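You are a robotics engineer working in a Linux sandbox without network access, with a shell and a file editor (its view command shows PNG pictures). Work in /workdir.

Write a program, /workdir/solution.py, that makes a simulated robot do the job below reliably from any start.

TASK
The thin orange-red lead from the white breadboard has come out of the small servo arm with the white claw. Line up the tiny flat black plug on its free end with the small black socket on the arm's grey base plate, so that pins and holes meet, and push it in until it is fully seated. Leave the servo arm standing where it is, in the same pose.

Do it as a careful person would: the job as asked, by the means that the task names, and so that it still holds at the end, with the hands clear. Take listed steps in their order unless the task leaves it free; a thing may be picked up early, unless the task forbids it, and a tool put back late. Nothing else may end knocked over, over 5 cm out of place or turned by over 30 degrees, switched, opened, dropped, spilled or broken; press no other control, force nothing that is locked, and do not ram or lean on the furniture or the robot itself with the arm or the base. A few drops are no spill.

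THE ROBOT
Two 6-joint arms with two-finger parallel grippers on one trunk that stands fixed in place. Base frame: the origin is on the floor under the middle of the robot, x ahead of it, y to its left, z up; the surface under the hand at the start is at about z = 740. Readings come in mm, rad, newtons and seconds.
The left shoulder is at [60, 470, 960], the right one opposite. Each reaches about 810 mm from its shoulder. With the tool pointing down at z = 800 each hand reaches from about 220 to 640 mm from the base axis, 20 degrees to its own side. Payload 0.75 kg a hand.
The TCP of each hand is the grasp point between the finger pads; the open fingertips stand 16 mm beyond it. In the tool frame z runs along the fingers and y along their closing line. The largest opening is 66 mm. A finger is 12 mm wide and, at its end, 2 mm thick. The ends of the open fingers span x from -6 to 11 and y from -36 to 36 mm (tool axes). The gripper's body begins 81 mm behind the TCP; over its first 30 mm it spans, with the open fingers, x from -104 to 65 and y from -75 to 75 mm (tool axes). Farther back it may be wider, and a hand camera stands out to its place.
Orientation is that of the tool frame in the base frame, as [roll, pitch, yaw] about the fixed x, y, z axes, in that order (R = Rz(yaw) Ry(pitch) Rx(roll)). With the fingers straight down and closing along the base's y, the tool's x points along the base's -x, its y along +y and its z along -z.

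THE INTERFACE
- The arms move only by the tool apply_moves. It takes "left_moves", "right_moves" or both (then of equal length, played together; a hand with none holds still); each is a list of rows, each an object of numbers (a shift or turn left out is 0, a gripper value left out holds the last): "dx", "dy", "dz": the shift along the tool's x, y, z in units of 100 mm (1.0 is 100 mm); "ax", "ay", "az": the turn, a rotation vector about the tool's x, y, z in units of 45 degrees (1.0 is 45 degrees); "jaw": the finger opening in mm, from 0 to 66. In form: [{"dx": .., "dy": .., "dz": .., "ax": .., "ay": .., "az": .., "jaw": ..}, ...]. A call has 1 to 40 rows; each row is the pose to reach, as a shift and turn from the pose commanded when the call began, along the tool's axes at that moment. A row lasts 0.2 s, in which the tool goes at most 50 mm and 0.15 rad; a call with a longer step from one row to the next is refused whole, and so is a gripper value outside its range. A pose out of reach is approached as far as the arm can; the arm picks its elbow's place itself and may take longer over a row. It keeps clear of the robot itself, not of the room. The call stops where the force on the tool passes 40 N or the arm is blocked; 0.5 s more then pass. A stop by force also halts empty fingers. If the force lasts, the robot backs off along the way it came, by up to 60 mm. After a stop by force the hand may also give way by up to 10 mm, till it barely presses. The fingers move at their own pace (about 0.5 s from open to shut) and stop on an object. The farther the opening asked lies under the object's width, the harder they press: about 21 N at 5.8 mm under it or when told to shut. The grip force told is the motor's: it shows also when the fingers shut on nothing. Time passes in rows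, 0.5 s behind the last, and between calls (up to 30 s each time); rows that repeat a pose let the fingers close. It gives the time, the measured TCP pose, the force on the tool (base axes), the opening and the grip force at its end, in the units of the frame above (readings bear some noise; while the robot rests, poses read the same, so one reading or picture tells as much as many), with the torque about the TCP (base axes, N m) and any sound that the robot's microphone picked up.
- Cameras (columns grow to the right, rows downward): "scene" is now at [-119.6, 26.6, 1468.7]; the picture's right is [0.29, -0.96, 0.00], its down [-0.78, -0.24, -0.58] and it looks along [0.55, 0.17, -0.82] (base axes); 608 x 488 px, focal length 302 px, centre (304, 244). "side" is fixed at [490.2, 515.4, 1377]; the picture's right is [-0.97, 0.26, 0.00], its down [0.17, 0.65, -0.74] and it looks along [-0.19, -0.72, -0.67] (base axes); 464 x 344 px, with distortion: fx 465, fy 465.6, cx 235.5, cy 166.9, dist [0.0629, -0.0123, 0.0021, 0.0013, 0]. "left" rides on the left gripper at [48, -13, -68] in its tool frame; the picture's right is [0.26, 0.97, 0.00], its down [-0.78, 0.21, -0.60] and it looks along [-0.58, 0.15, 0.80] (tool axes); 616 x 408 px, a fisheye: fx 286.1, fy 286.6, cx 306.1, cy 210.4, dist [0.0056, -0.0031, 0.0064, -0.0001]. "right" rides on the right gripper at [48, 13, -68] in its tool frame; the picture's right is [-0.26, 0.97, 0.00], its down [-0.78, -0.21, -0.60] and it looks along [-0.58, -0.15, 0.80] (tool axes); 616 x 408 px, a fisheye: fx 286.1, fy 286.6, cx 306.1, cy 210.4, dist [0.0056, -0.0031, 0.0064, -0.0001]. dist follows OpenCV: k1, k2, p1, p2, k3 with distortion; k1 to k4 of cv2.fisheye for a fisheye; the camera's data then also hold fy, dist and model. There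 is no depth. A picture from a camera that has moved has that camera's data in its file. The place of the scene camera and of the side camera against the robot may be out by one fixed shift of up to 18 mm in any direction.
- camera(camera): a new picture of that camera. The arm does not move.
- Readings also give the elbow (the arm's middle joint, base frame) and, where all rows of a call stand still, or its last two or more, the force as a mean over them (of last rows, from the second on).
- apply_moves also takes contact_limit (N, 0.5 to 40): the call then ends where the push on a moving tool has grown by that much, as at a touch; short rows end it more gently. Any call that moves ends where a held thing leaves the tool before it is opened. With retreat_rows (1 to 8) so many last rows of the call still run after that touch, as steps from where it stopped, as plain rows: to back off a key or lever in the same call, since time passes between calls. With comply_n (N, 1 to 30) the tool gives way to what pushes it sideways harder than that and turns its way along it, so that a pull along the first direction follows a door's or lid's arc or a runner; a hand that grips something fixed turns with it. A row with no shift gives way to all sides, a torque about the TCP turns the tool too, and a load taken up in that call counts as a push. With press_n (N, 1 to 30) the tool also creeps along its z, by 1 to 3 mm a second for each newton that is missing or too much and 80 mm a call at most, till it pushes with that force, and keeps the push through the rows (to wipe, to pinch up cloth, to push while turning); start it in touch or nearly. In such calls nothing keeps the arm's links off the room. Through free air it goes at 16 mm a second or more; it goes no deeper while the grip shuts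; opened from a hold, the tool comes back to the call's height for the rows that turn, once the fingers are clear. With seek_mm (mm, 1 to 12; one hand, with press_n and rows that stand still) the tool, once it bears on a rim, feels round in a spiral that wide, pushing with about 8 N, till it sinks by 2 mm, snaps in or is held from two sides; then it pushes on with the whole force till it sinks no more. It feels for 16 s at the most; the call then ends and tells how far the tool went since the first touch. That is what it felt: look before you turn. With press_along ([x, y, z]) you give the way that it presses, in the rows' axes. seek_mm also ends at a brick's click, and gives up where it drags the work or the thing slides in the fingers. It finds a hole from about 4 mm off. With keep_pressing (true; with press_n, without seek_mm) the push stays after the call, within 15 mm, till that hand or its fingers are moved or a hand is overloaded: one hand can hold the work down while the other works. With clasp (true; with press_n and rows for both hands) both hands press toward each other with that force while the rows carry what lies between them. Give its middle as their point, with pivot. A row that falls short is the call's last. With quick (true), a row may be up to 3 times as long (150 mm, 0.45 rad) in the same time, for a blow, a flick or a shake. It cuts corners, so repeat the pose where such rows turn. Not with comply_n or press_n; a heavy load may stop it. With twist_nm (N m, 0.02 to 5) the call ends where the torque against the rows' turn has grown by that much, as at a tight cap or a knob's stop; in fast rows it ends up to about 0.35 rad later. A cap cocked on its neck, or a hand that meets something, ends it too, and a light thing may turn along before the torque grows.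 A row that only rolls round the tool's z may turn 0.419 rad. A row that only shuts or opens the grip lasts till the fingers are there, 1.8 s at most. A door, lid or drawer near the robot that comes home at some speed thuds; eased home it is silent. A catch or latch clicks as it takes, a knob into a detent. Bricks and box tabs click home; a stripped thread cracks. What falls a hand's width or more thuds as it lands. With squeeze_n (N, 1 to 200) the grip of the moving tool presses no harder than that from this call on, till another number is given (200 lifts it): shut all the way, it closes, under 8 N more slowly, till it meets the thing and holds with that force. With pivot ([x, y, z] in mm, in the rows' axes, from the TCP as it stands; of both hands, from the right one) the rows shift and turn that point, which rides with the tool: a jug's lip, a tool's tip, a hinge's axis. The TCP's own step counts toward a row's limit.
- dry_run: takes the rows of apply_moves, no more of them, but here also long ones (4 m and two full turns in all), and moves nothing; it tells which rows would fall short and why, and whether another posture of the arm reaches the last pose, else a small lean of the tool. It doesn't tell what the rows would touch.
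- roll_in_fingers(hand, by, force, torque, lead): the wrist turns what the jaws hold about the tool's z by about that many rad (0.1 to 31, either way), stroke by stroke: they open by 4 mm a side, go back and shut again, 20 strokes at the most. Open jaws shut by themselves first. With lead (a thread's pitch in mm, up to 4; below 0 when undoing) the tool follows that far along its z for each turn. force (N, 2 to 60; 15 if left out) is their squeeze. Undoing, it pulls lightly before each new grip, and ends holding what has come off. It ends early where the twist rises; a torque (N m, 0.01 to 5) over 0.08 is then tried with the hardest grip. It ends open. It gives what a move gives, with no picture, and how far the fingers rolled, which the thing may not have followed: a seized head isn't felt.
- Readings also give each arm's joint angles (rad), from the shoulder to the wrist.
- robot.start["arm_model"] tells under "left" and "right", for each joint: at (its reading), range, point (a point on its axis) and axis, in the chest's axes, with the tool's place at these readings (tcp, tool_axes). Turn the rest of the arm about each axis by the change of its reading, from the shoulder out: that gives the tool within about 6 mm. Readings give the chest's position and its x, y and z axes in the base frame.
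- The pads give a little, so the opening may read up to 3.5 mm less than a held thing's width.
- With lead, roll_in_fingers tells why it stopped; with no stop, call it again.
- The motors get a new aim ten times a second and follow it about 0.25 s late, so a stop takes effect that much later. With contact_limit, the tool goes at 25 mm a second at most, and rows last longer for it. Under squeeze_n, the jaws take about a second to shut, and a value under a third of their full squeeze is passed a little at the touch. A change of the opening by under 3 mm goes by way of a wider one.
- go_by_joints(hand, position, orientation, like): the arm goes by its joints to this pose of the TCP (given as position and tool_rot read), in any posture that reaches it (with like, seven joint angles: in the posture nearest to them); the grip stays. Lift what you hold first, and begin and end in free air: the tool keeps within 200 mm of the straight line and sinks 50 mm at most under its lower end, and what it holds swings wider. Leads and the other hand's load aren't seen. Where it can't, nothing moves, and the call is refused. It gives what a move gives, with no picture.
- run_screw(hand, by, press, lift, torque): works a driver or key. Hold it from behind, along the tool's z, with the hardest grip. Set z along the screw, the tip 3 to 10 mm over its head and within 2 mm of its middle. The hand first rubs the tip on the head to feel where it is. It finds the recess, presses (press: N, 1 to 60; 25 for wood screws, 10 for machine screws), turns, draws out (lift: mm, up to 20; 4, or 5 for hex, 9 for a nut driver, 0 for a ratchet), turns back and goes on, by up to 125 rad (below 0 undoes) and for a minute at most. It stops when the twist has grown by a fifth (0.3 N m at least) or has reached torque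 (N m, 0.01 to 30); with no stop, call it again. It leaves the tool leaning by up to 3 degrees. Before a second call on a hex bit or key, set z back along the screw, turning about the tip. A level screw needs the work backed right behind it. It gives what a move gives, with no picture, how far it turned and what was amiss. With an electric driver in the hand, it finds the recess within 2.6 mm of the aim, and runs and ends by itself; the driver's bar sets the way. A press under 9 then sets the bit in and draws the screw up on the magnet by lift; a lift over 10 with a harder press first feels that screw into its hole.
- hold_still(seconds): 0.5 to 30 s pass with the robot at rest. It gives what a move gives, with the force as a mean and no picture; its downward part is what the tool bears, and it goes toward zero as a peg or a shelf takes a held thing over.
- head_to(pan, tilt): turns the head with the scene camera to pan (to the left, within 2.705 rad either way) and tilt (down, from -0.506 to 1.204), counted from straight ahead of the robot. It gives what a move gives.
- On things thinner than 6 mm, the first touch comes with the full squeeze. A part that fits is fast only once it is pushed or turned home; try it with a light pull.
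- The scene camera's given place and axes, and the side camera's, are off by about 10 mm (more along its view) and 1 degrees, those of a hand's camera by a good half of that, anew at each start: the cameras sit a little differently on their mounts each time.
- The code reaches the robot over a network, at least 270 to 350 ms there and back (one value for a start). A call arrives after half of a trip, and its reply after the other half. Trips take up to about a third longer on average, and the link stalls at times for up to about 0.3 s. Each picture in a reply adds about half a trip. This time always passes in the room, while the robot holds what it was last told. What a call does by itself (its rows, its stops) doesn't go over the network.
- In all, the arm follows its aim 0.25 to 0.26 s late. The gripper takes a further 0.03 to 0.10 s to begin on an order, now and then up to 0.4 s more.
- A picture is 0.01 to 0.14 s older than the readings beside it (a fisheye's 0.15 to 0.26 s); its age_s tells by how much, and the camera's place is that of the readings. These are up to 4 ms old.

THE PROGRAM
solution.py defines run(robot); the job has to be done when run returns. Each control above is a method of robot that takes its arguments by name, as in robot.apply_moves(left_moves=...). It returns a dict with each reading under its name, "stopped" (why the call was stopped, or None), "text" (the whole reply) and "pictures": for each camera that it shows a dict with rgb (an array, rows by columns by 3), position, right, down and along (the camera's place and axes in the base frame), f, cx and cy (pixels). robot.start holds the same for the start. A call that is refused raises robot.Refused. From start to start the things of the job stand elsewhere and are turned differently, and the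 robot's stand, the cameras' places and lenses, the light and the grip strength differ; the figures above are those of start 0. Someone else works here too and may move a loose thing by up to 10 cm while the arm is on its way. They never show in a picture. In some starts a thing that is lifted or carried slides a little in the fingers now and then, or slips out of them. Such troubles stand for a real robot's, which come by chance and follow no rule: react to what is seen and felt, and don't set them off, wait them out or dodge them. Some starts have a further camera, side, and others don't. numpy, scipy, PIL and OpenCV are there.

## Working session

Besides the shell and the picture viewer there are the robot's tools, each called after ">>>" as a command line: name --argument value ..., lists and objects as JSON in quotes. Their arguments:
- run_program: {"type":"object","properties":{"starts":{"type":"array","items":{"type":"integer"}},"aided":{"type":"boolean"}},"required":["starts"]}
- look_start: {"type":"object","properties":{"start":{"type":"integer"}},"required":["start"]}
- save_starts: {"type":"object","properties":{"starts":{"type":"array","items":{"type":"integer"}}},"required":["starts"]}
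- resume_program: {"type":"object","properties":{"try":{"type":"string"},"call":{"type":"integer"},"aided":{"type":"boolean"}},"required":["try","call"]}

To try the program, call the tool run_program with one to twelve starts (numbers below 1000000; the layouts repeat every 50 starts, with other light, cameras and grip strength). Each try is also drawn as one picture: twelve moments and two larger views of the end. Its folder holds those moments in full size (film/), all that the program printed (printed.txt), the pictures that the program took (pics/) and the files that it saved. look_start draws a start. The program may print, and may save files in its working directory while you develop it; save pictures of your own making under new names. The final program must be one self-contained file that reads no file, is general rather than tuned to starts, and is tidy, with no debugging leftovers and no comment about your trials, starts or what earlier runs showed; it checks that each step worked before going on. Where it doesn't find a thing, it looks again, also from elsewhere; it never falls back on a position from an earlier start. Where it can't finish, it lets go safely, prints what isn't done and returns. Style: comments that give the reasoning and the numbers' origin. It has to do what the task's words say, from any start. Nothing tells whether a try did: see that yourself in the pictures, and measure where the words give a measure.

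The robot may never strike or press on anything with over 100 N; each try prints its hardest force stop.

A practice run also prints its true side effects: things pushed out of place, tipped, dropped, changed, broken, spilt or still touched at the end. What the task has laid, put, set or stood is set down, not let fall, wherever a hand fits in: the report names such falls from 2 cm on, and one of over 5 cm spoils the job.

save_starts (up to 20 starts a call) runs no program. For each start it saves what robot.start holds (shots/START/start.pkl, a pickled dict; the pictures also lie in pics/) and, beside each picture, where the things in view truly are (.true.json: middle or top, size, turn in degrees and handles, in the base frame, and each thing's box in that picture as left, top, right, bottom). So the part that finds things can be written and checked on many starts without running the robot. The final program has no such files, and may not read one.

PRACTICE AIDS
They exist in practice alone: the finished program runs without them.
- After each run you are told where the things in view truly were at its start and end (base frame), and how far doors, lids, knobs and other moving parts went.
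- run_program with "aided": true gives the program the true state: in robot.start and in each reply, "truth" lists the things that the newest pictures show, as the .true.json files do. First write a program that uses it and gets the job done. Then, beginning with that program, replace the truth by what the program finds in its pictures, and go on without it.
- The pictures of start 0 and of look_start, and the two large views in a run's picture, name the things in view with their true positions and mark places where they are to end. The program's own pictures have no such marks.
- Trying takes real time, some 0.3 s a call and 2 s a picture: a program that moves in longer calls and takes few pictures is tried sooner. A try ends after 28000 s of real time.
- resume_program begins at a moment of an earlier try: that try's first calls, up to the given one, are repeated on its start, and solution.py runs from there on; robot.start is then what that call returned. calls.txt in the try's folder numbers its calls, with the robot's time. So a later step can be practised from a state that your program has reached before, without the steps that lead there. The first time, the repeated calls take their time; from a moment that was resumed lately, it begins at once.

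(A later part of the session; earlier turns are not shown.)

```bash
cd /workdir/dev; cat src/80_grips.py
```

```text
# ---------------------------------------------------------------- choosing a grip
# Each cost is the square of a risk over the amount at which it begins to matter, so a
# grip that costs under 1 is easy and one that costs over 3 is doubtful.

# The seated plug in the servo arm's axes. It also goes in back to front, but its pins meet,
# and the display lights, only with its gold side toward the servo and its lead arching away.
SEAT = pose([-52.0, 21.0, 22.0])
# It still goes in 3 degrees off upright and 6 degrees turned, which helps an arm at full reach.
LEEWAY = np.radians([(x, y, z) for x, y in ((0, 0), (-3, 0), (3, 0), (0, -3), (0, 3)) for z in (0, -6, 6)])
FLAT, EDGEWISE = 3.0, 12.0      # the plug's width between the fingers
STAND_OFF = pose([0, 0, -55])   # at a lean of 45 degrees this lifts the tips over the lead
TAUT = 460.0                    # from the disc's middle to the plug, with the lead straight
SQUEEZED_OUT = [-3.6, 0, 2.7]   # mm along the tool's axes for each rad that closing fingers swing the plug
TURNS = np.radians([0, -25, 25, -50, 50])  # of a hand that draws the lead along
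FALLEN = np.radians(30)         # a plug that leans more is worth standing up again

Grip = collections.namedtuple("Grip", "cost arm tool opening held width wound", defaults=[None] * 6)
Drag = collections.namedtuple("Drag", "cost arm start end shift", defaults=[None] * 4)


def tilted(held, angle):
    """The held plug, turned about the fingers' closing line through the middle of its foot."""
    foot = apply(held, [0, 0, -6])
    return pose(foot, about(Y, angle)) @ pose(-foot) @ held


def tilt_of(plug):
    return np.arccos(np.clip(plug[2, 2], -1, 1))


def lifts_above(tools, floor):
    """How far each tool pose has to rise for the corners of the fingertips to clear the floor."""
    return np.maximum(floor - apply(tools, FINGER_BLADE[:4])[..., 2].min(axis=1), 0)


def within_blade(points):
    """How far points in tool axes lie inside the outline of FINGER_BLADE, seen along the closing line."""
    x, back = points[..., 0], FINGERTIP[2] - points[..., 2]
    return np.min([back, x + 1.6 + 0.365 * back, 8.2 + 0.2 * back - x], axis=0)


def shove_cost(tools, openings, width, lead):
    """The cost of the fingers shoving the lead aside on their way in, which tips the plug."""
    points = apply(inv(tools), lead[2:])
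    x, y, z = np.moveaxis(points, -1, 0)
    back, half = FINGERTIP[2] - z, np.reshape(openings, (-1, 1)) / 2
    # The wedge that a finger sweeps as it comes in and shuts.
    depth = np.min([within_blade(points), np.abs(y) - np.minimum(half, width / 2 + 0.1 * back),
                    half + 2.3 + 0.42 * back - np.abs(y)], axis=0)
    # The lead slides off the wedge's sides, but its blunt end carries the lead along.
    waver = np.clip(back / 4, 3, 8)  # the hand's way is corrected only as it comes close
    off_end = np.maximum((np.abs(x - FINGERTIP[0]) - 5) / waver, (np.abs(np.abs(y) - half - 1) - 1) / 3)
    shove = np.maximum(np.maximum(depth + 2, back * np.clip(1 - off_end, 0, 1)), 0)
    lever = 6 + LEAD_STEP * np.arange(2, len(lead))
    return 5 * np.tanh(((shove / lever).max(axis=1) / 0.15) ** 2 / 5)  # at worst it takes another look


class Planner(Survey):
    """Picks grips that suit both the place where the plug lies and the socket."""

    def __init__(self, link):
        super().__init__(link)
        self.seen = []          # the plug and its lead, each time they were found
        self.tried = []         # grips that have not led to a seated plug
        self.drags = []         # drags that have been tried
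        self.leaned = np.inf    # the plug's tilt, if the last plan was to stand it up

    def options(self, plug, lead):
        """The best grip and, unless that is a good one, the best drag. The plug is None if hidden."""
        grip, leaned, self.leaned = Grip(np.inf), self.leaned, np.inf
        if plug is not None:
            self.seen.append((plug, lead))
            grip = self.plan_grip(plug, lead)
            # A twisted lead lays the plug down again, so it is stood up only while that helps.
            if FALLEN < tilt_of(plug) < leaned - 0.15 and (righting := self.plan_righting(plug, lead)).cost < 7:
                self.leaned = tilt_of(plug)
                return grip, righting
        return grip, self.plan_drag(lead) if grip.cost > 2.5 else Drag(np.inf)

    def effort(self, arm, tools, opening, least):
        """The cost of each tool pose; inf where it is out of reach or leaves less room than least."""
        cost = arm.strain(arm.joints_for(tools))
        able = np.isfinite(cost)
        gap = self.clearance(tools[able], np.broadcast_to(opening, able.shape)[able])
        cost[able] += np.where(gap < least, np.inf, (np.maximum(least + 8 - gap, 0) / 6) ** 2)
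        return cost

    def seating(self, arm, held, width, least=0.5):
        """For each hold, its cost at the socket and how the plug is best set there."""
        seats = SEAT @ pose([0, 0, -6], Rotation.from_rotvec(LEEWAY).as_matrix()) @ pose([0, 0, 6])
        costs = self.effort(arm, self.rig @ seats @ inv(held)[:, None], width + 4, least) + length(LEEWAY / [0.04, 0.04, 0.15]) ** 2
        seats = seats[costs.argmin(axis=1)]
        # It is good to have room to rock the plug.
        rocked = [self.effort(arm, self.rig @ seats @ inv(tilted(held, angle)), width, 0.5) for angle in (-0.12, 0.12)]
        return 0.6 * costs.min(axis=1) + 0.2 * np.minimum(rocked, 4).sum(axis=0), seats

    @property
    def overstretch(self):
        """By how much the socket lies farther from the breadboard than the straight lead reaches."""
        return length((self.rig @ SEAT - self.controller)[:3, 3]) - TAUT

    def winding(self, arm, plug, lead, tools, held):
        """For each grip, how far it curls the lead by the socket, and the odds that it is then round a finger."""
        seat, anchor = self.rig @ SEAT, self.controller[:3, 3]
        seated = seat @ inv(held)
        # The wrist cannot roll past its limits, so the joints decide which way round the hand turns.
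        rolls = [arm.side * (q[:, 0] - q[:, 5] - q[:, 3] * np.cos(q[:, 4])) for q in map(arm.joints_for, (tools, seated))]
        turn = rolls[1] - rolls[0]
        turn += wrapped(bearing(seat[:3, 0]) - bearing(plug[:3, 0]) - turn)
        course = np.vstack([-plug[:3, 0], lead[4:] - plug[:3, 3], anchor - plug[:3, 3], anchor - seat[:3, 3]])
        curl = wrapped(np.diff(bearing(course))).sum() - turn
        # The lead passes over fingers that lean well, and catches only where it curls round to them.
        wrists = -inv(held)[:, :3, 2]
        ahead = (np.sign(curl) * bearing(-wrists) - 0.8) % (2 * np.pi)
        leaning = np.clip((length(wrists[:, :2]) - 0.2 - 0.4 * np.maximum(-wrists[:, 0], 0)) / 0.2, 0, 1)
        wound = np.clip(np.abs(curl) - ahead, 0, 1) * leaning + np.clip(np.abs(curl) - 1, 0, 1) * (1 - leaning)
        return np.abs(curl), wound

    def winding_cost(self, *grips):
        """A wound lead is up to 50 mm shorter: taut, it tows the breadboard and pulls the plug out."""
        curl, wound = self.winding(*grips)
        taut = np.clip(self.overstretch / 50 + 1, 0, 2)
        return (np.maximum(curl - 2.2, 0) / 1.6) ** 2 + wound * (0.3 + 3.2 * taut)

    def ways_to_hold(self, arm, width, lead):
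        """Costs, tool poses, openings and holds that fit the socket; lead and tools in the plug's axes."""
        flat = width == FLAT
        # Friction holds the plug edgewise up to 30 degrees askew; beyond that it flips flat.
        heading, skew, lean, slide, rise = combinations(
            np.radians([90, 270] if flat else [0, 180]), np.radians([0] if flat else np.arange(-21, 22, 7)),
            np.radians(np.arange(-36, 57, 4)), (-2.5, 0, 2.5) if flat else [0], (0, 2) if flat else [0])
        # The tips cover the plug's middle, and their lower corner stays 3 mm above its foot.
        tips = np.c_[slide if flat else 2 * np.sin(lean), 0 * lean, np.maximum(-1.5, 6 * np.abs(np.sin(lean)) - 3) + rise]
        held = inv(pose(axes=about(Z, heading + skew)) @ pose(tips, pointing_down(0, lean)) @ pose(-FINGERTIP))
        cost = self.seating(arm, held, width)[0] + (rise / 3) ** 2 + (skew / 0.27) ** 2
        # The camera needs a corner that stands out, and cannot tell a tilt face on or end on.
        cost += flat * ((slide - 2) / 4) ** 2 + unit(apply(inv(held), arm.mount[:3, 3])) ** [4, 0, 20] @ [0.4, 0, 0.5]
        # Fingers that shut on the flat faces swing the plug into line, so they may come at it askew.
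        # Its foot's edge stays level as it swings, and it slides off the pads by SQUEEZED_OUT.
        k, tip, turn, room = combinations(np.flatnonzero(cost < 8), *[np.radians(np.arange(-45, 46, 15) if flat else [0])] * 2,
                                          (8, 16) if flat else (8, 16, 28))
        k, tip, turn, room = (part[np.hypot(tip, turn) < 0.8] for part in (k, tip, turn, room))
        tools = pose(axes=about(Z, turn) @ about(Y, tip)) @ inv(held)[k] @ pose(np.outer(np.hypot(tip, turn), SQUEEZED_OUT))
        openings = np.abs(tools[:, :3, 1]) @ (PLUG[1] - PLUG[0]) + room
        cost = cost[k] + (np.hypot(tip, turn) / 0.55) ** 2 + (room / 50) ** 2 + shove_cost(tools, openings, width, lead)
        good = cost < 9
        return cost[good], tools[good], openings[good], held[k][good]

    def plan_grip(self, plug, lead):
        best, floor = Grip(np.inf), apply(plug, PLUG_SKIN)[:, 2].min()
        for arm, width in itertools.product(self.arms, (EDGEWISE, FLAT)):
            cost, tools, openings, held = self.ways_to_hold(arm, width, apply(inv(plug), lead))
            # Where the plug has fallen over, the bench keeps the tips from covering as much of it.
            # They make up for some of that by going nearer to its foot.
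            lifts = lifts_above(plug @ tools, floor)
            shifts = np.outer(lifts, [*-0.3 * plug[:2, 2], 1])
            tools, held = shifted(plug @ tools, shifts), held @ pose(-shifts @ plug[:3, :3])
            covered = np.clip(0.5 + within_blade(apply(held, PLUG_SKIN)) / 2, 0, 1).mean(axis=1)
            cost += (np.maximum(0.35 - covered, 0) / 0.1) ** 2 + (lifts / 5) ** 2 + self.winding_cost(arm, plug, lead, tools, held)
            # A plug that lies on a face mostly rolls away from the fingers.
            cost += 5 * plug[2, 0] ** 2 + sum(apart(inv(held), inv(old.held)) < 30 for old in self.tried if old.arm is arm)
            cost, k = self.cheapest_pick(arm, cost, tools, openings, best.cost, 600)
            if cost < best.cost:
                wound = self.winding(arm, plug, lead, tools, held)[1][k] > 0.3
                # Tips that are to touch the bench aim 2 mm into it, which presses with about 1 N.
                best = Grip(cost, arm, shifted(tools[k], [0, 0, -min(lifts[k], 2)]), openings[k], held[k], width, wound)
        return best

    def cheapest_pick(self, arm, costs, tools, openings, bound, count):
        """The least cost, with the effort of getting there added, and its index.

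        Of those that may stay under bound it tries count, mostly from among the cheapest.
        """
        at_least = costs + arm.strain(arm.joints_for(tools))
        if not (at_least < bound).any():
            return np.inf, None
        k = np.argsort(at_least)[np.unique(np.geomspace(1, (at_least < bound).sum(), count).astype(int)) - 1]
        costs = costs[k] + self.effort(arm, np.array([tools[k], tools[k] @ STAND_OFF]), openings[k], 7.0).max(axis=0)
        return costs.min(), k[costs.argmin()]

    def spots_for(self, plug, lead, now):
        """Where the lead, at rest as lead and lying as now, may be drawn to.

        Gives the shift to each spot and, for each of TURNS, the cost of going on from there.
        """
        anchor, handle = self.controller[:3, 3], min(13, len(lead) - 1, len(now) - 1)
        out, gone = lead[0] - anchor, now[0] - lead[0]
        swing, pull = combinations(np.arange(-0.9, 0.91, 0.1), np.arange(-50, max(TAUT - 20 - length(out), 1), 25))
        spots = anchor + about(Z, swing) @ out * (1 + np.outer(pull / length(out), [1, 1, 0]))
        free = (self.off_plate(spots) > 25) & (spots[:, 0] > self.front + 20)
        swing, pull, spots = swing[free], pull[free], spots[free]
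        # The plug turns along with half of the swing; what else it has turned so far is taken to go on.
        turned = bearing(now[handle] - now[0]) - bearing(lead[handle] - lead[0])
        extra = wrapped(turned - 0.5 * wrapped(bearing(out + gone) - bearing(out)))
        heading = 0.5 * swing + extra * np.clip((spots - lead[0]) @ gone / (gone @ gone + 400), 0, 1.2)
        moves = pose(spots, about(Z, heading)) @ pose(-lead[0])
        scatter = np.arange(-2, 3) * 0.35
        outcomes = moves[:, None] @ pose(lead[handle], about(Z, scatter)) @ pose(-lead[handle])
        cost = np.full(outcomes.shape[:2], 15.0)
        for arm, width in itertools.product(self.arms, (EDGEWISE, FLAT)):
            costs, tools, openings, held = self.ways_to_hold(arm, width, apply(inv(plug), lead))
            for at in np.ndindex(cost.shape if len(costs) else 0):
                there = outcomes[at] @ plug
                wound = costs + self.winding_cost(arm, there, apply(outcomes[at], lead), there @ tools, held)
                cost[at] = min(cost[at], self.cheapest_pick(arm, wound, there @ tools, openings, cost[at], 10)[0])
        # The lead swings round the breadboard more readily than it straightens or curls.
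        cost += ((swing / 0.9) ** 2 + (pull / 110) ** 2)[:, None]
        # It keeps half of the hand's turn, give or take 20 degrees.
        odds = np.exp(-((scatter[:, None] - 0.5 * TURNS) / 0.4) ** 2)
        odds /= odds.sum(axis=0)
        # From a poor spot the way leads on by a further drag.
        onward = ((cost @ odds).min(axis=1) + 3 + length(spots[:, None] - spots) / 40).min(axis=1)
        shifts = (apply(moves, lead[handle]) - now[handle]) * [1, 1, 0]
        # There is seldom a low way round the servo arm.
        barred = self.off_plate(np.linspace(0, shifts, 20) + [*now[handle, :2], TABLE + 2]).min(axis=0) < 0
        return shifts, np.minimum(cost, onward[:, None]) @ odds + 5 * barred[:, None]

    def at_rest(self):
        """How plug and lead will lie after a drag: as when the plug was last seen to stand."""
        return min(reversed(self.seen), key=lambda seen: max(tilt_of(seen[0]), FALLEN))

    def plan_righting(self, plug, lead):
        """The best way to take the lead just behind a fallen plug and roll it back onto its foot.

        The first 40 mm of the lead keep their arch, and roll with the plug about the part beyond.
        """
        k, heading, lean, roll = combinations(np.arange(4, min(10, len(lead) - 1)), np.radians(np.arange(0, 360, 15)),
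                                              np.radians(np.arange(-60, 61, 15)), np.arange(-0.8, 0.9, 0.4))
        tools = pose(lead[k], pointing_down(heading, lean) @ about(X, roll)) @ pose([0, 0, 5] - FINGERTIP)
        course = np.einsum("nij,ni->nj", tools[:, :3, :3], unit(lead[k + 1] - lead[k - 1]))
        base = 2 * shove_cost(tools, 16.0, 0.0, lead[:24]) + length(course[:, 1:] / [0.3, 0.7]) ** 2
        good = (base < 6) & (lifts_above(tools, TABLE + 9 * np.abs(tools[:, 2, 1])) == 0)  # room for the lower finger
        # Let go, it springs back by some 15 degrees, so it is best rolled that far past upright.
        left, turn = combinations(np.arange(0, 0.7 * tilt_of(plug), 0.2), TURNS[:3])
        rolls = np.outer(tilt_of(plug) + 0.25 - left, unit(np.cross(plug[:3, 2], [0, 0, 1])))
        moves = pose(lead[:16][-1], about(Z, turn) @ Rotation.from_rotvec(rolls).as_matrix()) @ pose(-lead[:16][-1])
        moves = shifted(moves, np.outer(TABLE + 1 - apply(moves @ plug, PLUG_SKIN)[..., 2].min(axis=1), [0, 0, 1]))
        onward = 2 + (left / FALLEN) ** 2 + (turn / 0.5) ** 2
        free = self.off_plate((moves @ plug)[:, :3, 3]) > 15
        best, tools = Drag(np.inf), tools[good]
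        for arm in self.arms:
            start = base[good] + self.effort(arm, np.array([tools, tools @ STAND_OFF]), 16, 9.0).max(axis=0)
            for move, after in zip(moves[free], onward[free]):
                costs = start + arm.wrist_stop(tools, move @ tools)
                cost, n = self.cheapest_pick(arm, costs, move @ tools, np.full(len(tools), 16), 3 * (best.cost - after), 100)
                if after + cost / 3 < best.cost:
                    best = Drag(after + cost / 3, arm, tools[n], move @ tools[n], (apply(move, lead[0]) - lead[0]) * [1, 1, 0])
        return best

    def plan_drag(self, lead):
        """The best way to take hold of the lead and draw the plug to a better spot."""
        best = Drag(np.inf)
        at_rest = self.at_rest() if self.seen else (pose(lead[0], about(Z, bearing(lead[0] - lead[8]))), lead)
        k, heading, lean, roll = combinations(np.arange(6, len(lead) - 2, 2), np.radians([-30, 0, 30, 150, 180, 210]),
                                              np.radians(np.arange(-30, 61, 15)), (0, -0.4, 0.4))
        axes = pointing_down(heading + bearing(lead[k + 2] - lead[k - 2]), lean) @ about(X, roll)
        tools = pose(lead[k], axes) @ pose([0, 0, 5] - FINGERTIP)
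        tools = shifted(tools, np.outer(lifts_above(tools, TABLE - 0.5), [0, 0, 1]))
        # 50 mm from the plug the lead stands clear of the bench and still steers the plug.
        base = 2 * shove_cost(tools, 16.0, 0.0, lead[:24]) + ((k - 13) / 10) ** 2 + 2 * (k < 10) + (roll / 0.25) ** 2 + 2 * (lean > 0.8)
        base[(roll != 0) & (lead[k, 2] < TABLE + 10)] = np.inf  # the lower finger would meet the bench
        shifts, onward = self.spots_for(*at_rest, lead)
        # A drag has risks of its own: an arch that runs along the plug's faces readily rolls over.
        onward += 1.2 + 2 * unit(apply(inv(at_rest[0]), at_rest[1][:14])[-1, :2])[1] ** 2 + 0.8 * TURNS ** 2
        onward[length(shifts)[:, None] + 30 * np.abs(TURNS) < 25] = np.inf  # it would spring back
        onward += sum(2.0 * (length(shifts - old.shift) < 50)[:, None] for old in self.drags)
        anchor = self.controller[:3, 3]
        farthest = max(TAUT - 10, length(lead[0] - anchor) + 10)  # beyond that the lead tows the breadboard
        for arm in self.arms:
            start = base + self.effort(arm, np.array([tools, tools @ STAND_OFF]), 16, 9.0).max(axis=0)
            n = np.flatnonzero(np.isfinite(start))
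            for spot, turn in zip(*np.unravel_index(np.argsort(onward, axis=None), onward.shape)):
                if onward[spot, turn] + start.min() / 3 < best.cost:
                    places = lead[k[n]] + shifts[spot]
                    ends = pose(places, about(Z, TURNS[turn])) @ shifted(tools[n], -lead[k[n]])
                    towed = np.maximum(length(places - anchor) + LEAD_STEP * k[n] - farthest, 0)
                    costs = start[n] + arm.wrist_stop(tools[n], ends) + np.where(towed > 40, np.inf, (towed / 12) ** 2)
                    cost, m = self.cheapest_pick(arm, costs, ends, np.full(len(n), 16), 3 * (best.cost - onward[spot, turn]), 20)
                    if onward[spot, turn] + cost / 3 < best.cost:
                        best = Drag(onward[spot, turn] + cost / 3, arm, tools[n[m]], ends[m], shifts[spot])
        return best
```

```bash
cd /workdir/dev; cat src/00_head.py src/10_geom.py src/20_view.py src/30_rig.py
```

```text
"""Plugs the breadboard's orange-red lead back into the socket on the servo arm's base plate.

The plug is 3 mm thick and the hands lie millimetres and degrees from where they are read,
so everything is measured with the camera of the hand that does the work:

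1. The servo arm is found, and serves to calibrate both arms and their cameras.
2. The plug and the course of its lead are found in three close views.
3. A grip is chosen that fits both there and at the socket. If there is no good one, a hand
   first draws the lead along the bench to a better spot.
4. The plug is picked up, measured in the fingers, carried low and pushed home.
5. It counts as done when it was heard to snap in, stays in with the hands clear, and the
   servo arm's display has lit. After any failed step the hand lets go and looks again.
"""
import collections
import contextlib
import copy
import functools
import itertools
import re

import cv2
import numpy as np
from scipy.ndimage import gaussian_filter1d, map_coordinates
from scipy.optimize import least_squares
from scipy.spatial.transform import Rotation

TABLE = 740.0
HANDS = ("left", "right")
X, Y, Z = range(3)


class Failed(Exception):
    """A step did not work; the message says what was seen or felt."""


@contextlib.contextmanager
def reported():
    """Prints why a step failed, and goes on."""
    try:
        yield
    except Failed as failure:
        print(failure)
    except (ValueError, IndexError, cv2.error) as error:
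        DBG(traceback.format_exc())
        print(f"a picture or a plan came out empty: {error}")


# ---------------------------------------------------------------- poses
# Poses are 4 x 4 matrices in mm, or stacks of them. A "twist" is a shift and a rotation
# vector. A box is its low and its high corner.

inv = np.linalg.inv


def pose(at=(0, 0, 0), axes=np.eye(3)):
    at = np.asarray(at, float)
    out = np.zeros(np.broadcast_shapes(at.shape[:-1], axes.shape[:-2]) + (4, 4))
    out[..., :3, :3], out[..., :3, 3], out[..., 3, 3] = axes, at, 1
    return out


def about(axis, angle):
    a, b = (axis + 1) % 3, (axis + 2) % 3
    out = np.zeros(np.shape(angle) + (3, 3))
    out[..., axis, axis] = 1
    out[..., a, a] = out[..., b, b] = np.cos(angle)
    out[..., b, a], out[..., a, b] = np.sin(angle), -np.sin(angle)
    return out


def from_twist(twist):
    twist = np.asarray(twist, float)
    return pose(twist[..., :3], Rotation.from_rotvec(twist[..., 3:6]).as_matrix())


def to_twist(frame):
    return np.concatenate([frame[..., :3, 3], Rotation.from_matrix(frame[..., :3, :3]).as_rotvec()], axis=-1)


def apply(frame, points):
    points = np.asarray(points, float)
    origin = frame[..., :3, 3] if points.ndim == 1 else frame[..., None, :3, 3]
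    return points @ np.swapaxes(frame[..., :3, :3], -1, -2) + origin


def shifted(frame, by):
    return pose(by) @ frame


def nudged(frame, twist):
    """The frame shifted, and turned about its own origin, in the axes that it is given in."""
    return pose(frame[:3, 3]) @ from_twist(twist) @ pose(axes=frame[:3, :3])


def length(v):
    return np.linalg.norm(v, axis=-1)


def unit(v):
    return v / (length(v)[..., None] + 1e-12)


def bearing(vectors):
    return np.arctan2(vectors[..., 1], vectors[..., 0])


def wrapped(angle):
    return (angle + np.pi) % (2 * np.pi) - np.pi


def combinations(*values):
    """Every combination of the values, as one flat array for each of them."""
    return [a.ravel() for a in np.meshgrid(*values, indexing="ij")]


def pointing_down(heading, lean=0.0):
    """Tool axes: fingers down, tipped by lean toward heading, where the hand's camera looks."""
    return about(Z, heading) @ about(Y, np.pi - lean)


def boxes(*rows):
    return np.array(rows, float).reshape(-1, 2, 3)


def box_skin(box, spacing):
    """Points on the faces of a box."""
    counts = ((box[1] - box[0]) / spacing).astype(int) + 2
    grid = np.stack(combinations(*map(np.linspace, *box, counts)), axis=1)
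    return grid[((grid == box[0]) | (grid == box[1])).any(axis=1)]


def box_distance(points, solids, most=60.0):
    """Distance from each point to the nearest box, below zero inside one, and capped at most."""
    out = np.full(points.shape[:-1], most)
    near = ((points > solids.min(axis=(0, 1)) - most) & (points < solids.max(axis=(0, 1)) + most)).all(axis=-1)
    close, best = np.ascontiguousarray(points[near].T, np.float32), out[near]
    for low, high in solids.astype(np.float32)[..., None]:
        gap = np.maximum(low - close, close - high)
        best = np.minimum(best, np.sqrt((np.maximum(gap, 0) ** 2).sum(axis=0)) + np.minimum(gap.max(axis=0), 0))
    out[near] = best
    return out


def hits(origin, rays, solids, grow=0.0):
    """Distance along each ray to the first box; inf for a miss."""
    rays, origin = np.where(np.abs(rays) < 1e-9, 1e-9, rays)[:, None], origin[..., None, :]
    a, b = (solids[:, 0] - grow - origin) / rays, (solids[:, 1] + grow - origin) / rays
    enter, leave = np.minimum(a, b).max(axis=2), np.maximum(a, b).min(axis=2)
    return np.where((enter < leave) & (leave > 0), enter, np.inf).min(axis=1)


# ---------------------------------------------------------------- pictures

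class View:
    """One picture with its lens; frame is the camera's pose in the base frame."""

    def __init__(self, picture):
        self.rgb = np.asarray(picture["rgb"], np.float32)
        self.grey = self.rgb.mean(axis=2)
        self.focal = np.array([picture["f"], picture.get("fy", picture["f"])])
        self.centre = np.array([picture["cx"], picture["cy"]])
        self.fisheye = picture.get("model") == "fisheye"
        self.dist = np.asarray(picture.get("dist", np.zeros(4)), float)
        axes = np.stack([picture[k] for k in ("right", "down", "along")], axis=1)
        self.frame = pose(picture["position"], Rotation.from_matrix(axes).as_matrix())
        rows, cols = np.indices(self.grey.shape)
        self.free = np.ones(self.grey.shape, np.uint8)
        if self.fisheye:
            # The image circle ends 314 px from the centre.
            self.free[np.hypot(cols - self.centre[0], rows - self.centre[1]) > 305] = 0
        # The bench is the bright thing that fills most of each picture.
        lit = self.grey >= np.percentile(self.grey[self.free > 0], 60)
        self.bench = np.median(self.rgb[lit], axis=0)

    def orange(self):
        """0 to 1: how surely a pixel shows something thin and orange, whatever the colour cast."""
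        red, green, blue = np.moveaxis(cv2.GaussianBlur(self.rgb, (0, 0), 0.7) / self.bench, 2, 0)
        warmth = (red - 0.4 * green - 0.6 * blue) / (red + 0.15)
        ridge = cv2.morphologyEx(np.maximum(warmth, 0), cv2.MORPH_TOPHAT, np.ones((15, 15)))
        return np.clip((ridge - 0.06) / 0.2, 0, 1) * self.free

    def black(self):
        """0 to 1: how surely a pixel shows something small and black; shadows are paler."""
        around = cv2.morphologyEx(cv2.blur(self.grey, (3, 3)), cv2.MORPH_CLOSE, np.ones((51, 51)))
        dark = np.clip((0.65 - self.grey / (around + 1)) / 0.25, 0, 1)
        return dark * (1 - self.orange) * self.free

    def _stretch(self, angle):
        return np.polyval(np.r_[self.dist[3::-1], 1.0], angle * angle)

    def pixels(self, points):
        """Pixels of points given in the camera's axes."""
        xy = points[..., :2]
        if self.fisheye:
            r = np.linalg.norm(xy, axis=-1) + 1e-9
            angle = np.arctan2(r, points[..., 2])
            scale = angle * self._stretch(np.minimum(angle, 1.3)) / r
        else:
            scale = 1 / np.maximum(points[..., 2], 1.0)
        return xy * scale[..., None] * self.focal + self.centre

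    def rays(self, pixels):
        """Unit rays, in the camera's axes."""
        xy = (np.asarray(pixels, float) - self.centre) / self.focal
        if not self.fisheye:
            return unit(np.concatenate([xy, np.ones_like(xy[..., :1])], axis=-1))
        bent = angle = np.linalg.norm(xy, axis=-1, keepdims=True) + 1e-9
        for _ in range(4):
            angle = bent / self._stretch(np.minimum(angle, 1.3))
        return np.concatenate([xy / bent * np.sin(angle), np.cos(angle)], axis=-1)

    def project(self, points):
        return self.pixels(apply(inv(self.frame), points))

    def on_level(self, pixels, z):
        rays = self.rays(pixels) @ self.frame[:3, :3].T
        reach = (z - self.frame[2, 3]) / np.minimum(rays[..., 2:], -1e-3)
        return self.frame[:3, 3] + reach * rays

    def silhouette(self, frame, solids):
        mask = np.zeros(self.grey.shape, np.uint8)
        for box in solids:
            corners = self.project(apply(frame, list(itertools.product(*box.T))))
            cv2.fillConvexPoly(mask, cv2.convexHull(np.round(8 * corners).astype(np.int32)), 1, shift=3)
        return mask > 0

    def sees(self, pixels):
        return sample(self.free, pixels, order=0, mode="constant") > 0

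    def edges(self, pixels, normals, reach):
        """Offset along each normal to the best dark-to-bright step, and its slope."""
        steps = np.arange(-reach - 2, reach + 2.01, 0.5)
        line = pixels[:, None] + steps[None, :, None] * normals[:, None]
        side = (normals[:, ::-1] * [1, -1])[:, None]
        profile = sum(sample(self.grey, line + k * side) for k in (-0.7, 0, 0.7)) / 3
        slope = 2 * gaussian_filter1d(profile, 1.6, axis=1, order=1, mode="nearest")
        near = np.exp(-0.5 * (steps / (1.2 * reach)) ** 2)
        best = np.argmax((slope * near)[:, 4:-4], axis=1) + 4
        left, top, right = (slope[np.arange(len(pixels)), best + k] for k in (-1, 0, 1))
        vertex = 0.5 * (left - right) / np.minimum(left - 2 * top + right, -1e-6)
        return steps[best] + 0.5 * np.clip(vertex, -1.5, 1.5), top


def sample(image, pixels, order=1, mode="nearest"):
    return map_coordinates(image, [pixels[..., 1], pixels[..., 0]], order=order, mode=mode)


def grown(mask, by):
    return cv2.dilate(mask.astype(np.uint8), cv2.getStructuringElement(cv2.MORPH_ELLIPSE, (2 * by + 1,) * 2)) > 0


def box_outline(box, eye, spacing):
    """Points on the outline of a box seen from eye, and directions that run round it."""
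    points, tangents = [], []
    facing = np.array([eye < box[0], eye > box[1]])
    for a in range(3):
        b, c = (a + 1) % 3, (a + 2) % 3
        count = max(int((box[1, a] - box[0, a]) / spacing), 1)
        for i, j in itertools.product((0, 1), repeat=2):
            if facing[i, b] == facing[j, c]:
                continue
            edge = np.empty((count, 3))
            edge[:, a] = np.linspace(box[0, a], box[1, a], count + 2)[1:-1]
            edge[:, b], edge[:, c] = box[i, b], box[j, c]
            along = np.eye(3)[a]
            along *= np.sign(np.cross(edge[0] - eye, along) @ (edge[0] - box.mean(axis=0)))
            points.append(edge)
            tangents.append(np.tile(along, (count, 1)))
    return np.vstack(points), np.vstack(tangents)


def outline_pixels(view, in_camera, points, tangents):
    """Pixels of outline points and their outward normals."""
    pixels = view.pixels(apply(in_camera, points))
    along = unit(view.pixels(apply(in_camera, points + 0.1 * tangents)) - pixels)
    return pixels, along[:, ::-1] * [-1, 1]


def best_slide(view, in_camera, outline):
    """The shift across the line of sight that lays most of a small outline on edges.

    Searching all shifts at once keeps the edge of a shadow from catching one side of it.
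    """
    points, tangents = outline(in_camera)
    if not len(points):
        return np.zeros(3)
    pixels, normals = outline_pixels(view, in_camera, points, tangents)
    slides = np.stack(combinations(*[np.arange(-12, 13.0)] * 2), axis=1)
    outer, inner = (sample(view.grey, pixels + slides[:, None] + side * normals) + 5 for side in (1.5, -1.5))
    slide = slides[np.argmax(np.clip(np.log(outer / inner), 0, 0.4).mean(axis=1))]
    middle = in_camera[:3, 3]
    return view.rays(view.pixels(middle) + slide) * length(middle) - middle


def fit_outlines(sights, spread, reaches, start=None):
    """Finds the parameters that lay dark outlines on the edges in the pictures.

    A sight is (view, place, outline): place(parameters) gives the thing's pose in the
    camera and outline(that pose) its outline. spread is each parameter's prior deviation
    from zero, and reaches are the search widths in px, round by round. Returns the
    parameters, their covariance and the share of the outline that lies on an edge.
    """
    spread = np.asarray(spread, float)
    x = np.zeros(len(spread)) if start is None else np.array(start, float)
    for reach in reaches:
        normal, pull, on_edge = np.diag(spread ** -2.0), -x / spread ** 2, [np.zeros(1)]
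        noise = max(0.4, reach / 5)
        for view, place, outline in sights:
            points, tangents = outline(place(x))
            if not len(points):
                continue
            pixels, normals = outline_pixels(view, place(x), points, tangents)
            offset, slope = view.edges(pixels, normals, reach)
            moved = np.stack([apply(place(x + step), points) for step in 1e-4 * np.eye(len(x))])
            jacobian = ((view.pixels(moved) - pixels) * normals).sum(axis=2).T / 1e-4
            # Grain gives slopes of up to 4 grey levels a pixel; outliers fade out.
            weight = np.clip((slope - 4) / 10, 0, 1) / (1 + (offset / (2 * noise)) ** 2) ** 2
            normal += jacobian.T @ (jacobian * weight[:, None]) / noise ** 2
            pull += jacobian.T @ (weight * offset) / noise ** 2
            on_edge.append((slope > 6) & (np.abs(offset) < 1.0))
        x = x + np.linalg.solve(normal, pull)
    return x, np.linalg.inv(normal), np.concatenate(on_edge).mean()


# ---------------------------------------------------------------- the fingers
# Triangulated from hand pictures at several openings, in tool axes, for the finger on
# the +y side with the jaws shut. Its inner face leans back by 6 degrees.

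FINGER_EDGES = [([5.9, -0.1, 16.0], [0.3, -0.1, 16.0], 8),
                ([-2.76, 0.24, 12.73], [-25.64, 6.61, -50.0], 16),
                ([15.45, 17.73, -20.0], [8.58, 3.14, 14.0], 12)]
FINGER_BLADE = np.array([[8.2, 0, 16], [-1.6, 0, 16], [8.2, 2.3, 16], [-1.6, 2.3, 16],
                         [-32.3, 8.5, -68], [-32.3, 30, -68], [19.7, 5.8, -42], [19.7, 27, -42]])
FINGER_ROOT = np.array([[x, y, z] for y in (6.0, 34.0) for x, z in
                        ((19, -40), (26, -44), (30, -50), (31, -58), (24, -75), (-32, -75))])
FINGERTIP = np.array([3.3, 0.0, 16.0])


def nominal_mount(hand):
    """The hand camera in the tool frame, as the robot's description gives it."""
    side = 1 if hand == "right" else -1
    along, right = np.array([-0.577, -0.153 * side, 0.802]), np.array([-0.256 * side, 0.967, 0])
    axes = np.stack([right, np.cross(along, right), along], axis=1)
    return pose([47.6, 12.6 * side, -67.7], Rotation.from_matrix(axes).as_matrix())


def finger_outline(opening):
    points, tangents = [], []
    for side, (a, b, count) in itertools.product((-1, 1), FINGER_EDGES):
        points.append((np.linspace(a, b, count) + [0, opening / 2, 0]) * [1, side, 1])
        tangents.append(np.tile(unit(np.subtract(b, a)) * [side, 1, side], (count, 1)))
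    return np.vstack(points), np.vstack(tangents)


def finger_mask(view, mount, opening):
    mask = np.zeros(view.grey.shape, np.uint8)
    for side, part in itertools.product((-1, 1), (FINGER_BLADE, FINGER_ROOT)):
        corners = apply(inv(mount), (part + [0, opening / 2, 0]) * [1, side, 1])
        for trio in itertools.combinations(corners, 3):
            rim = np.vstack([np.linspace(trio[k - 1], trio[k], 8) for k in range(3)])
            cv2.fillPoly(mask, [np.round(8 * view.pixels(rim)).astype(np.int32)], 1, shift=3)
    return mask


def fit_mount(hand, shots):
    """The camera's true place in the tool frame from (view, opening) pairs, and the fit's share."""
    nominal = nominal_mount(hand)
    shifts = np.array(list(itertools.product(range(-10, 11, 2), range(-10, 11, 2),
                                             range(-24, 25, 4))), float)
    score = np.zeros(len(shifts))
    sights = []
    for view, opening in shots:
        outline = finger_outline(opening)
        _, normals = outline_pixels(view, inv(nominal), *outline)
        pixels = view.pixels(apply(inv(nominal), outline[0]) - shifts[:, None])
        bright = (view.grey > 0.45 * np.percentile(view.grey, 85)).astype(np.float32)
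        bright = cv2.GaussianBlur(bright, (0, 0), 3)
        score += (sample(bright, pixels + 5 * normals) - sample(bright, pixels - 5 * normals)).mean(axis=1)
        sights.append((view, lambda x: inv(nominal @ from_twist(x)), lambda _, o=outline: o))
    x, _, share = fit_outlines(sights, [4, 4, 8, 0.007, 0.007, 0.007], (12, 8, 5, 3, 2, 2),
                               np.r_[shifts[np.argmax(score)], 0, 0, 0])
    return nominal @ from_twist(x), share


# ---------------------------------------------------------------- the servo arm
# Its dark parts as boxes (low corner, high corner), triangulated from hand pictures and
# scaled to its 120 x 110 mm plate. Origin: on the bench under the turntable's axis;
# x points to the claw.

RIG = boxes(
    [-57.9, 12.2, 9.2, -46.3, 29.7, 15.7],     # socket
    [-37.8, -52.7, 9.2, 37.5, -32.5, 16.6],    # display
    [-29.7, -9.8, 9.2, 10.1, 9.6, 45.3],       # base servo
    [-37.0, -9.0, 35.5, 17.2, 9.0, 38.0],      # its flange
    [-15.9, -22.3, 53.0, 15.6, 16.6, 54.6],    # turntable
    [-9.7, -20.2, 56.2, 9.7, 15.6, 95.2],      # shoulder servo
    [-12.8, -22.3, 53.2, 12.5, -20.7, 103.2],  # its bracket
    [-10.7, 23.2, 75.0, 36.1, 24.8, 96.1],     # boom: two cheeks, front and servo
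    [-10.8, -24.8, 75.0, 34.6, -23.2, 96.0],
    [34.0, -38.7, 74.0, 35.8, 24.7, 97.1],
    [35.8, -29.8, 75.7, 71.9, 9.7, 95.1],
    [-36.5, -7.7, 9.2, 17.3, 7.7, 35.1],       # from here on rough hulls of posts, knob, wrist
    [-8.6, -20.2, 95.6, 8.6, 8.6, 102.3],
    [-6.7, -36.5, 79.3, 6.7, -25.0, 92.7],
    [35.5, -36.5, 77.4, 64.3, 17.3, 93.7],
    [72.0, -21.1, 63.0, 120.0, 21.1, 91.8])
RIG_SHARP = 11  # so many of them have true edges
# What the hands keep off: the tower with the boom's cables and the white claw, and the plate.
TOWER = np.vstack([RIG[2:], boxes([10, -27, 74, 72, 25, 103], [10, -39, 74, 72, 25, 95], [120, -34, 78, 172, 34, 98])])
FOOT = np.vstack([RIG[:2], boxes([-60, -55, 0, 60, 55, 9])])


def rig_outline(view):
    def outline(in_camera):
        eye = inv(in_camera)[:3, 3]
        parts = [box_outline(box, eye, 3.0 if k else 1.0) for k, box in enumerate(RIG[:RIG_SHARP])]
        points, tangents = (np.vstack(part) for part in zip(*parts))
        pixels, normals = outline_pixels(view, in_camera, points, tangents)
        keep = view.sees(pixels - 2 * normals)
        for out in (1.0, 3.5):
            # An edge counts only where something bright lies behind it.
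            beside = pixels + out * normals
            keep &= view.sees(beside)
            keep &= np.isinf(hits(eye, view.rays(beside) @ in_camera[:3, :3], RIG))
        return points[keep], tangents[keep]
    return outline


def match_shape(view, solids, guess, reach, turns):
    """Slides and turns a dark thing on the bench till its silhouette fits; gives (score, pose).

    The score is the dark share of the silhouette less that of a rim round it.
    """
    dark = np.clip((0.55 - view.grey / view.bench.mean()) / 0.2, 0, 1).astype(np.float32)
    dark[view.free == 0] = 0.4
    middle = solids.mean(axis=(0, 1))
    centre = apply(guess, middle)
    scale = view.focal[0] / length(centre - view.frame[:3, 3])
    span = int(reach * scale) + 1
    dark = np.pad(dark, span, constant_values=0.4)
    best = (-1.0, guess)
    for angle in turns:
        turned = guess @ pose(middle, about(Z, angle)) @ pose(-middle)
        inside = view.silhouette(turned, solids)
        rim = grown(inside, int(10 * scale) + 1) & ~inside
        if not rim.any():
            continue
        x, y, w, h = cv2.boundingRect((rim | inside).astype(np.uint8))
        inside, rim = inside[y:y + h, x:x + w], rim[y:y + h, x:x + w]
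        template = (inside / inside.sum() - rim / rim.sum()).astype(np.float32)
        scores = cv2.matchTemplate(dark[y:y + h + 2 * span, x:x + w + 2 * span], template, cv2.TM_CCORR)
        _, score, _, at = cv2.minMaxLoc(scores)
        if score > best[0]:
            best = (score, shifted(turned, view.on_level(view.project(centre) + at - span, centre[2]) - centre))
    return best
```

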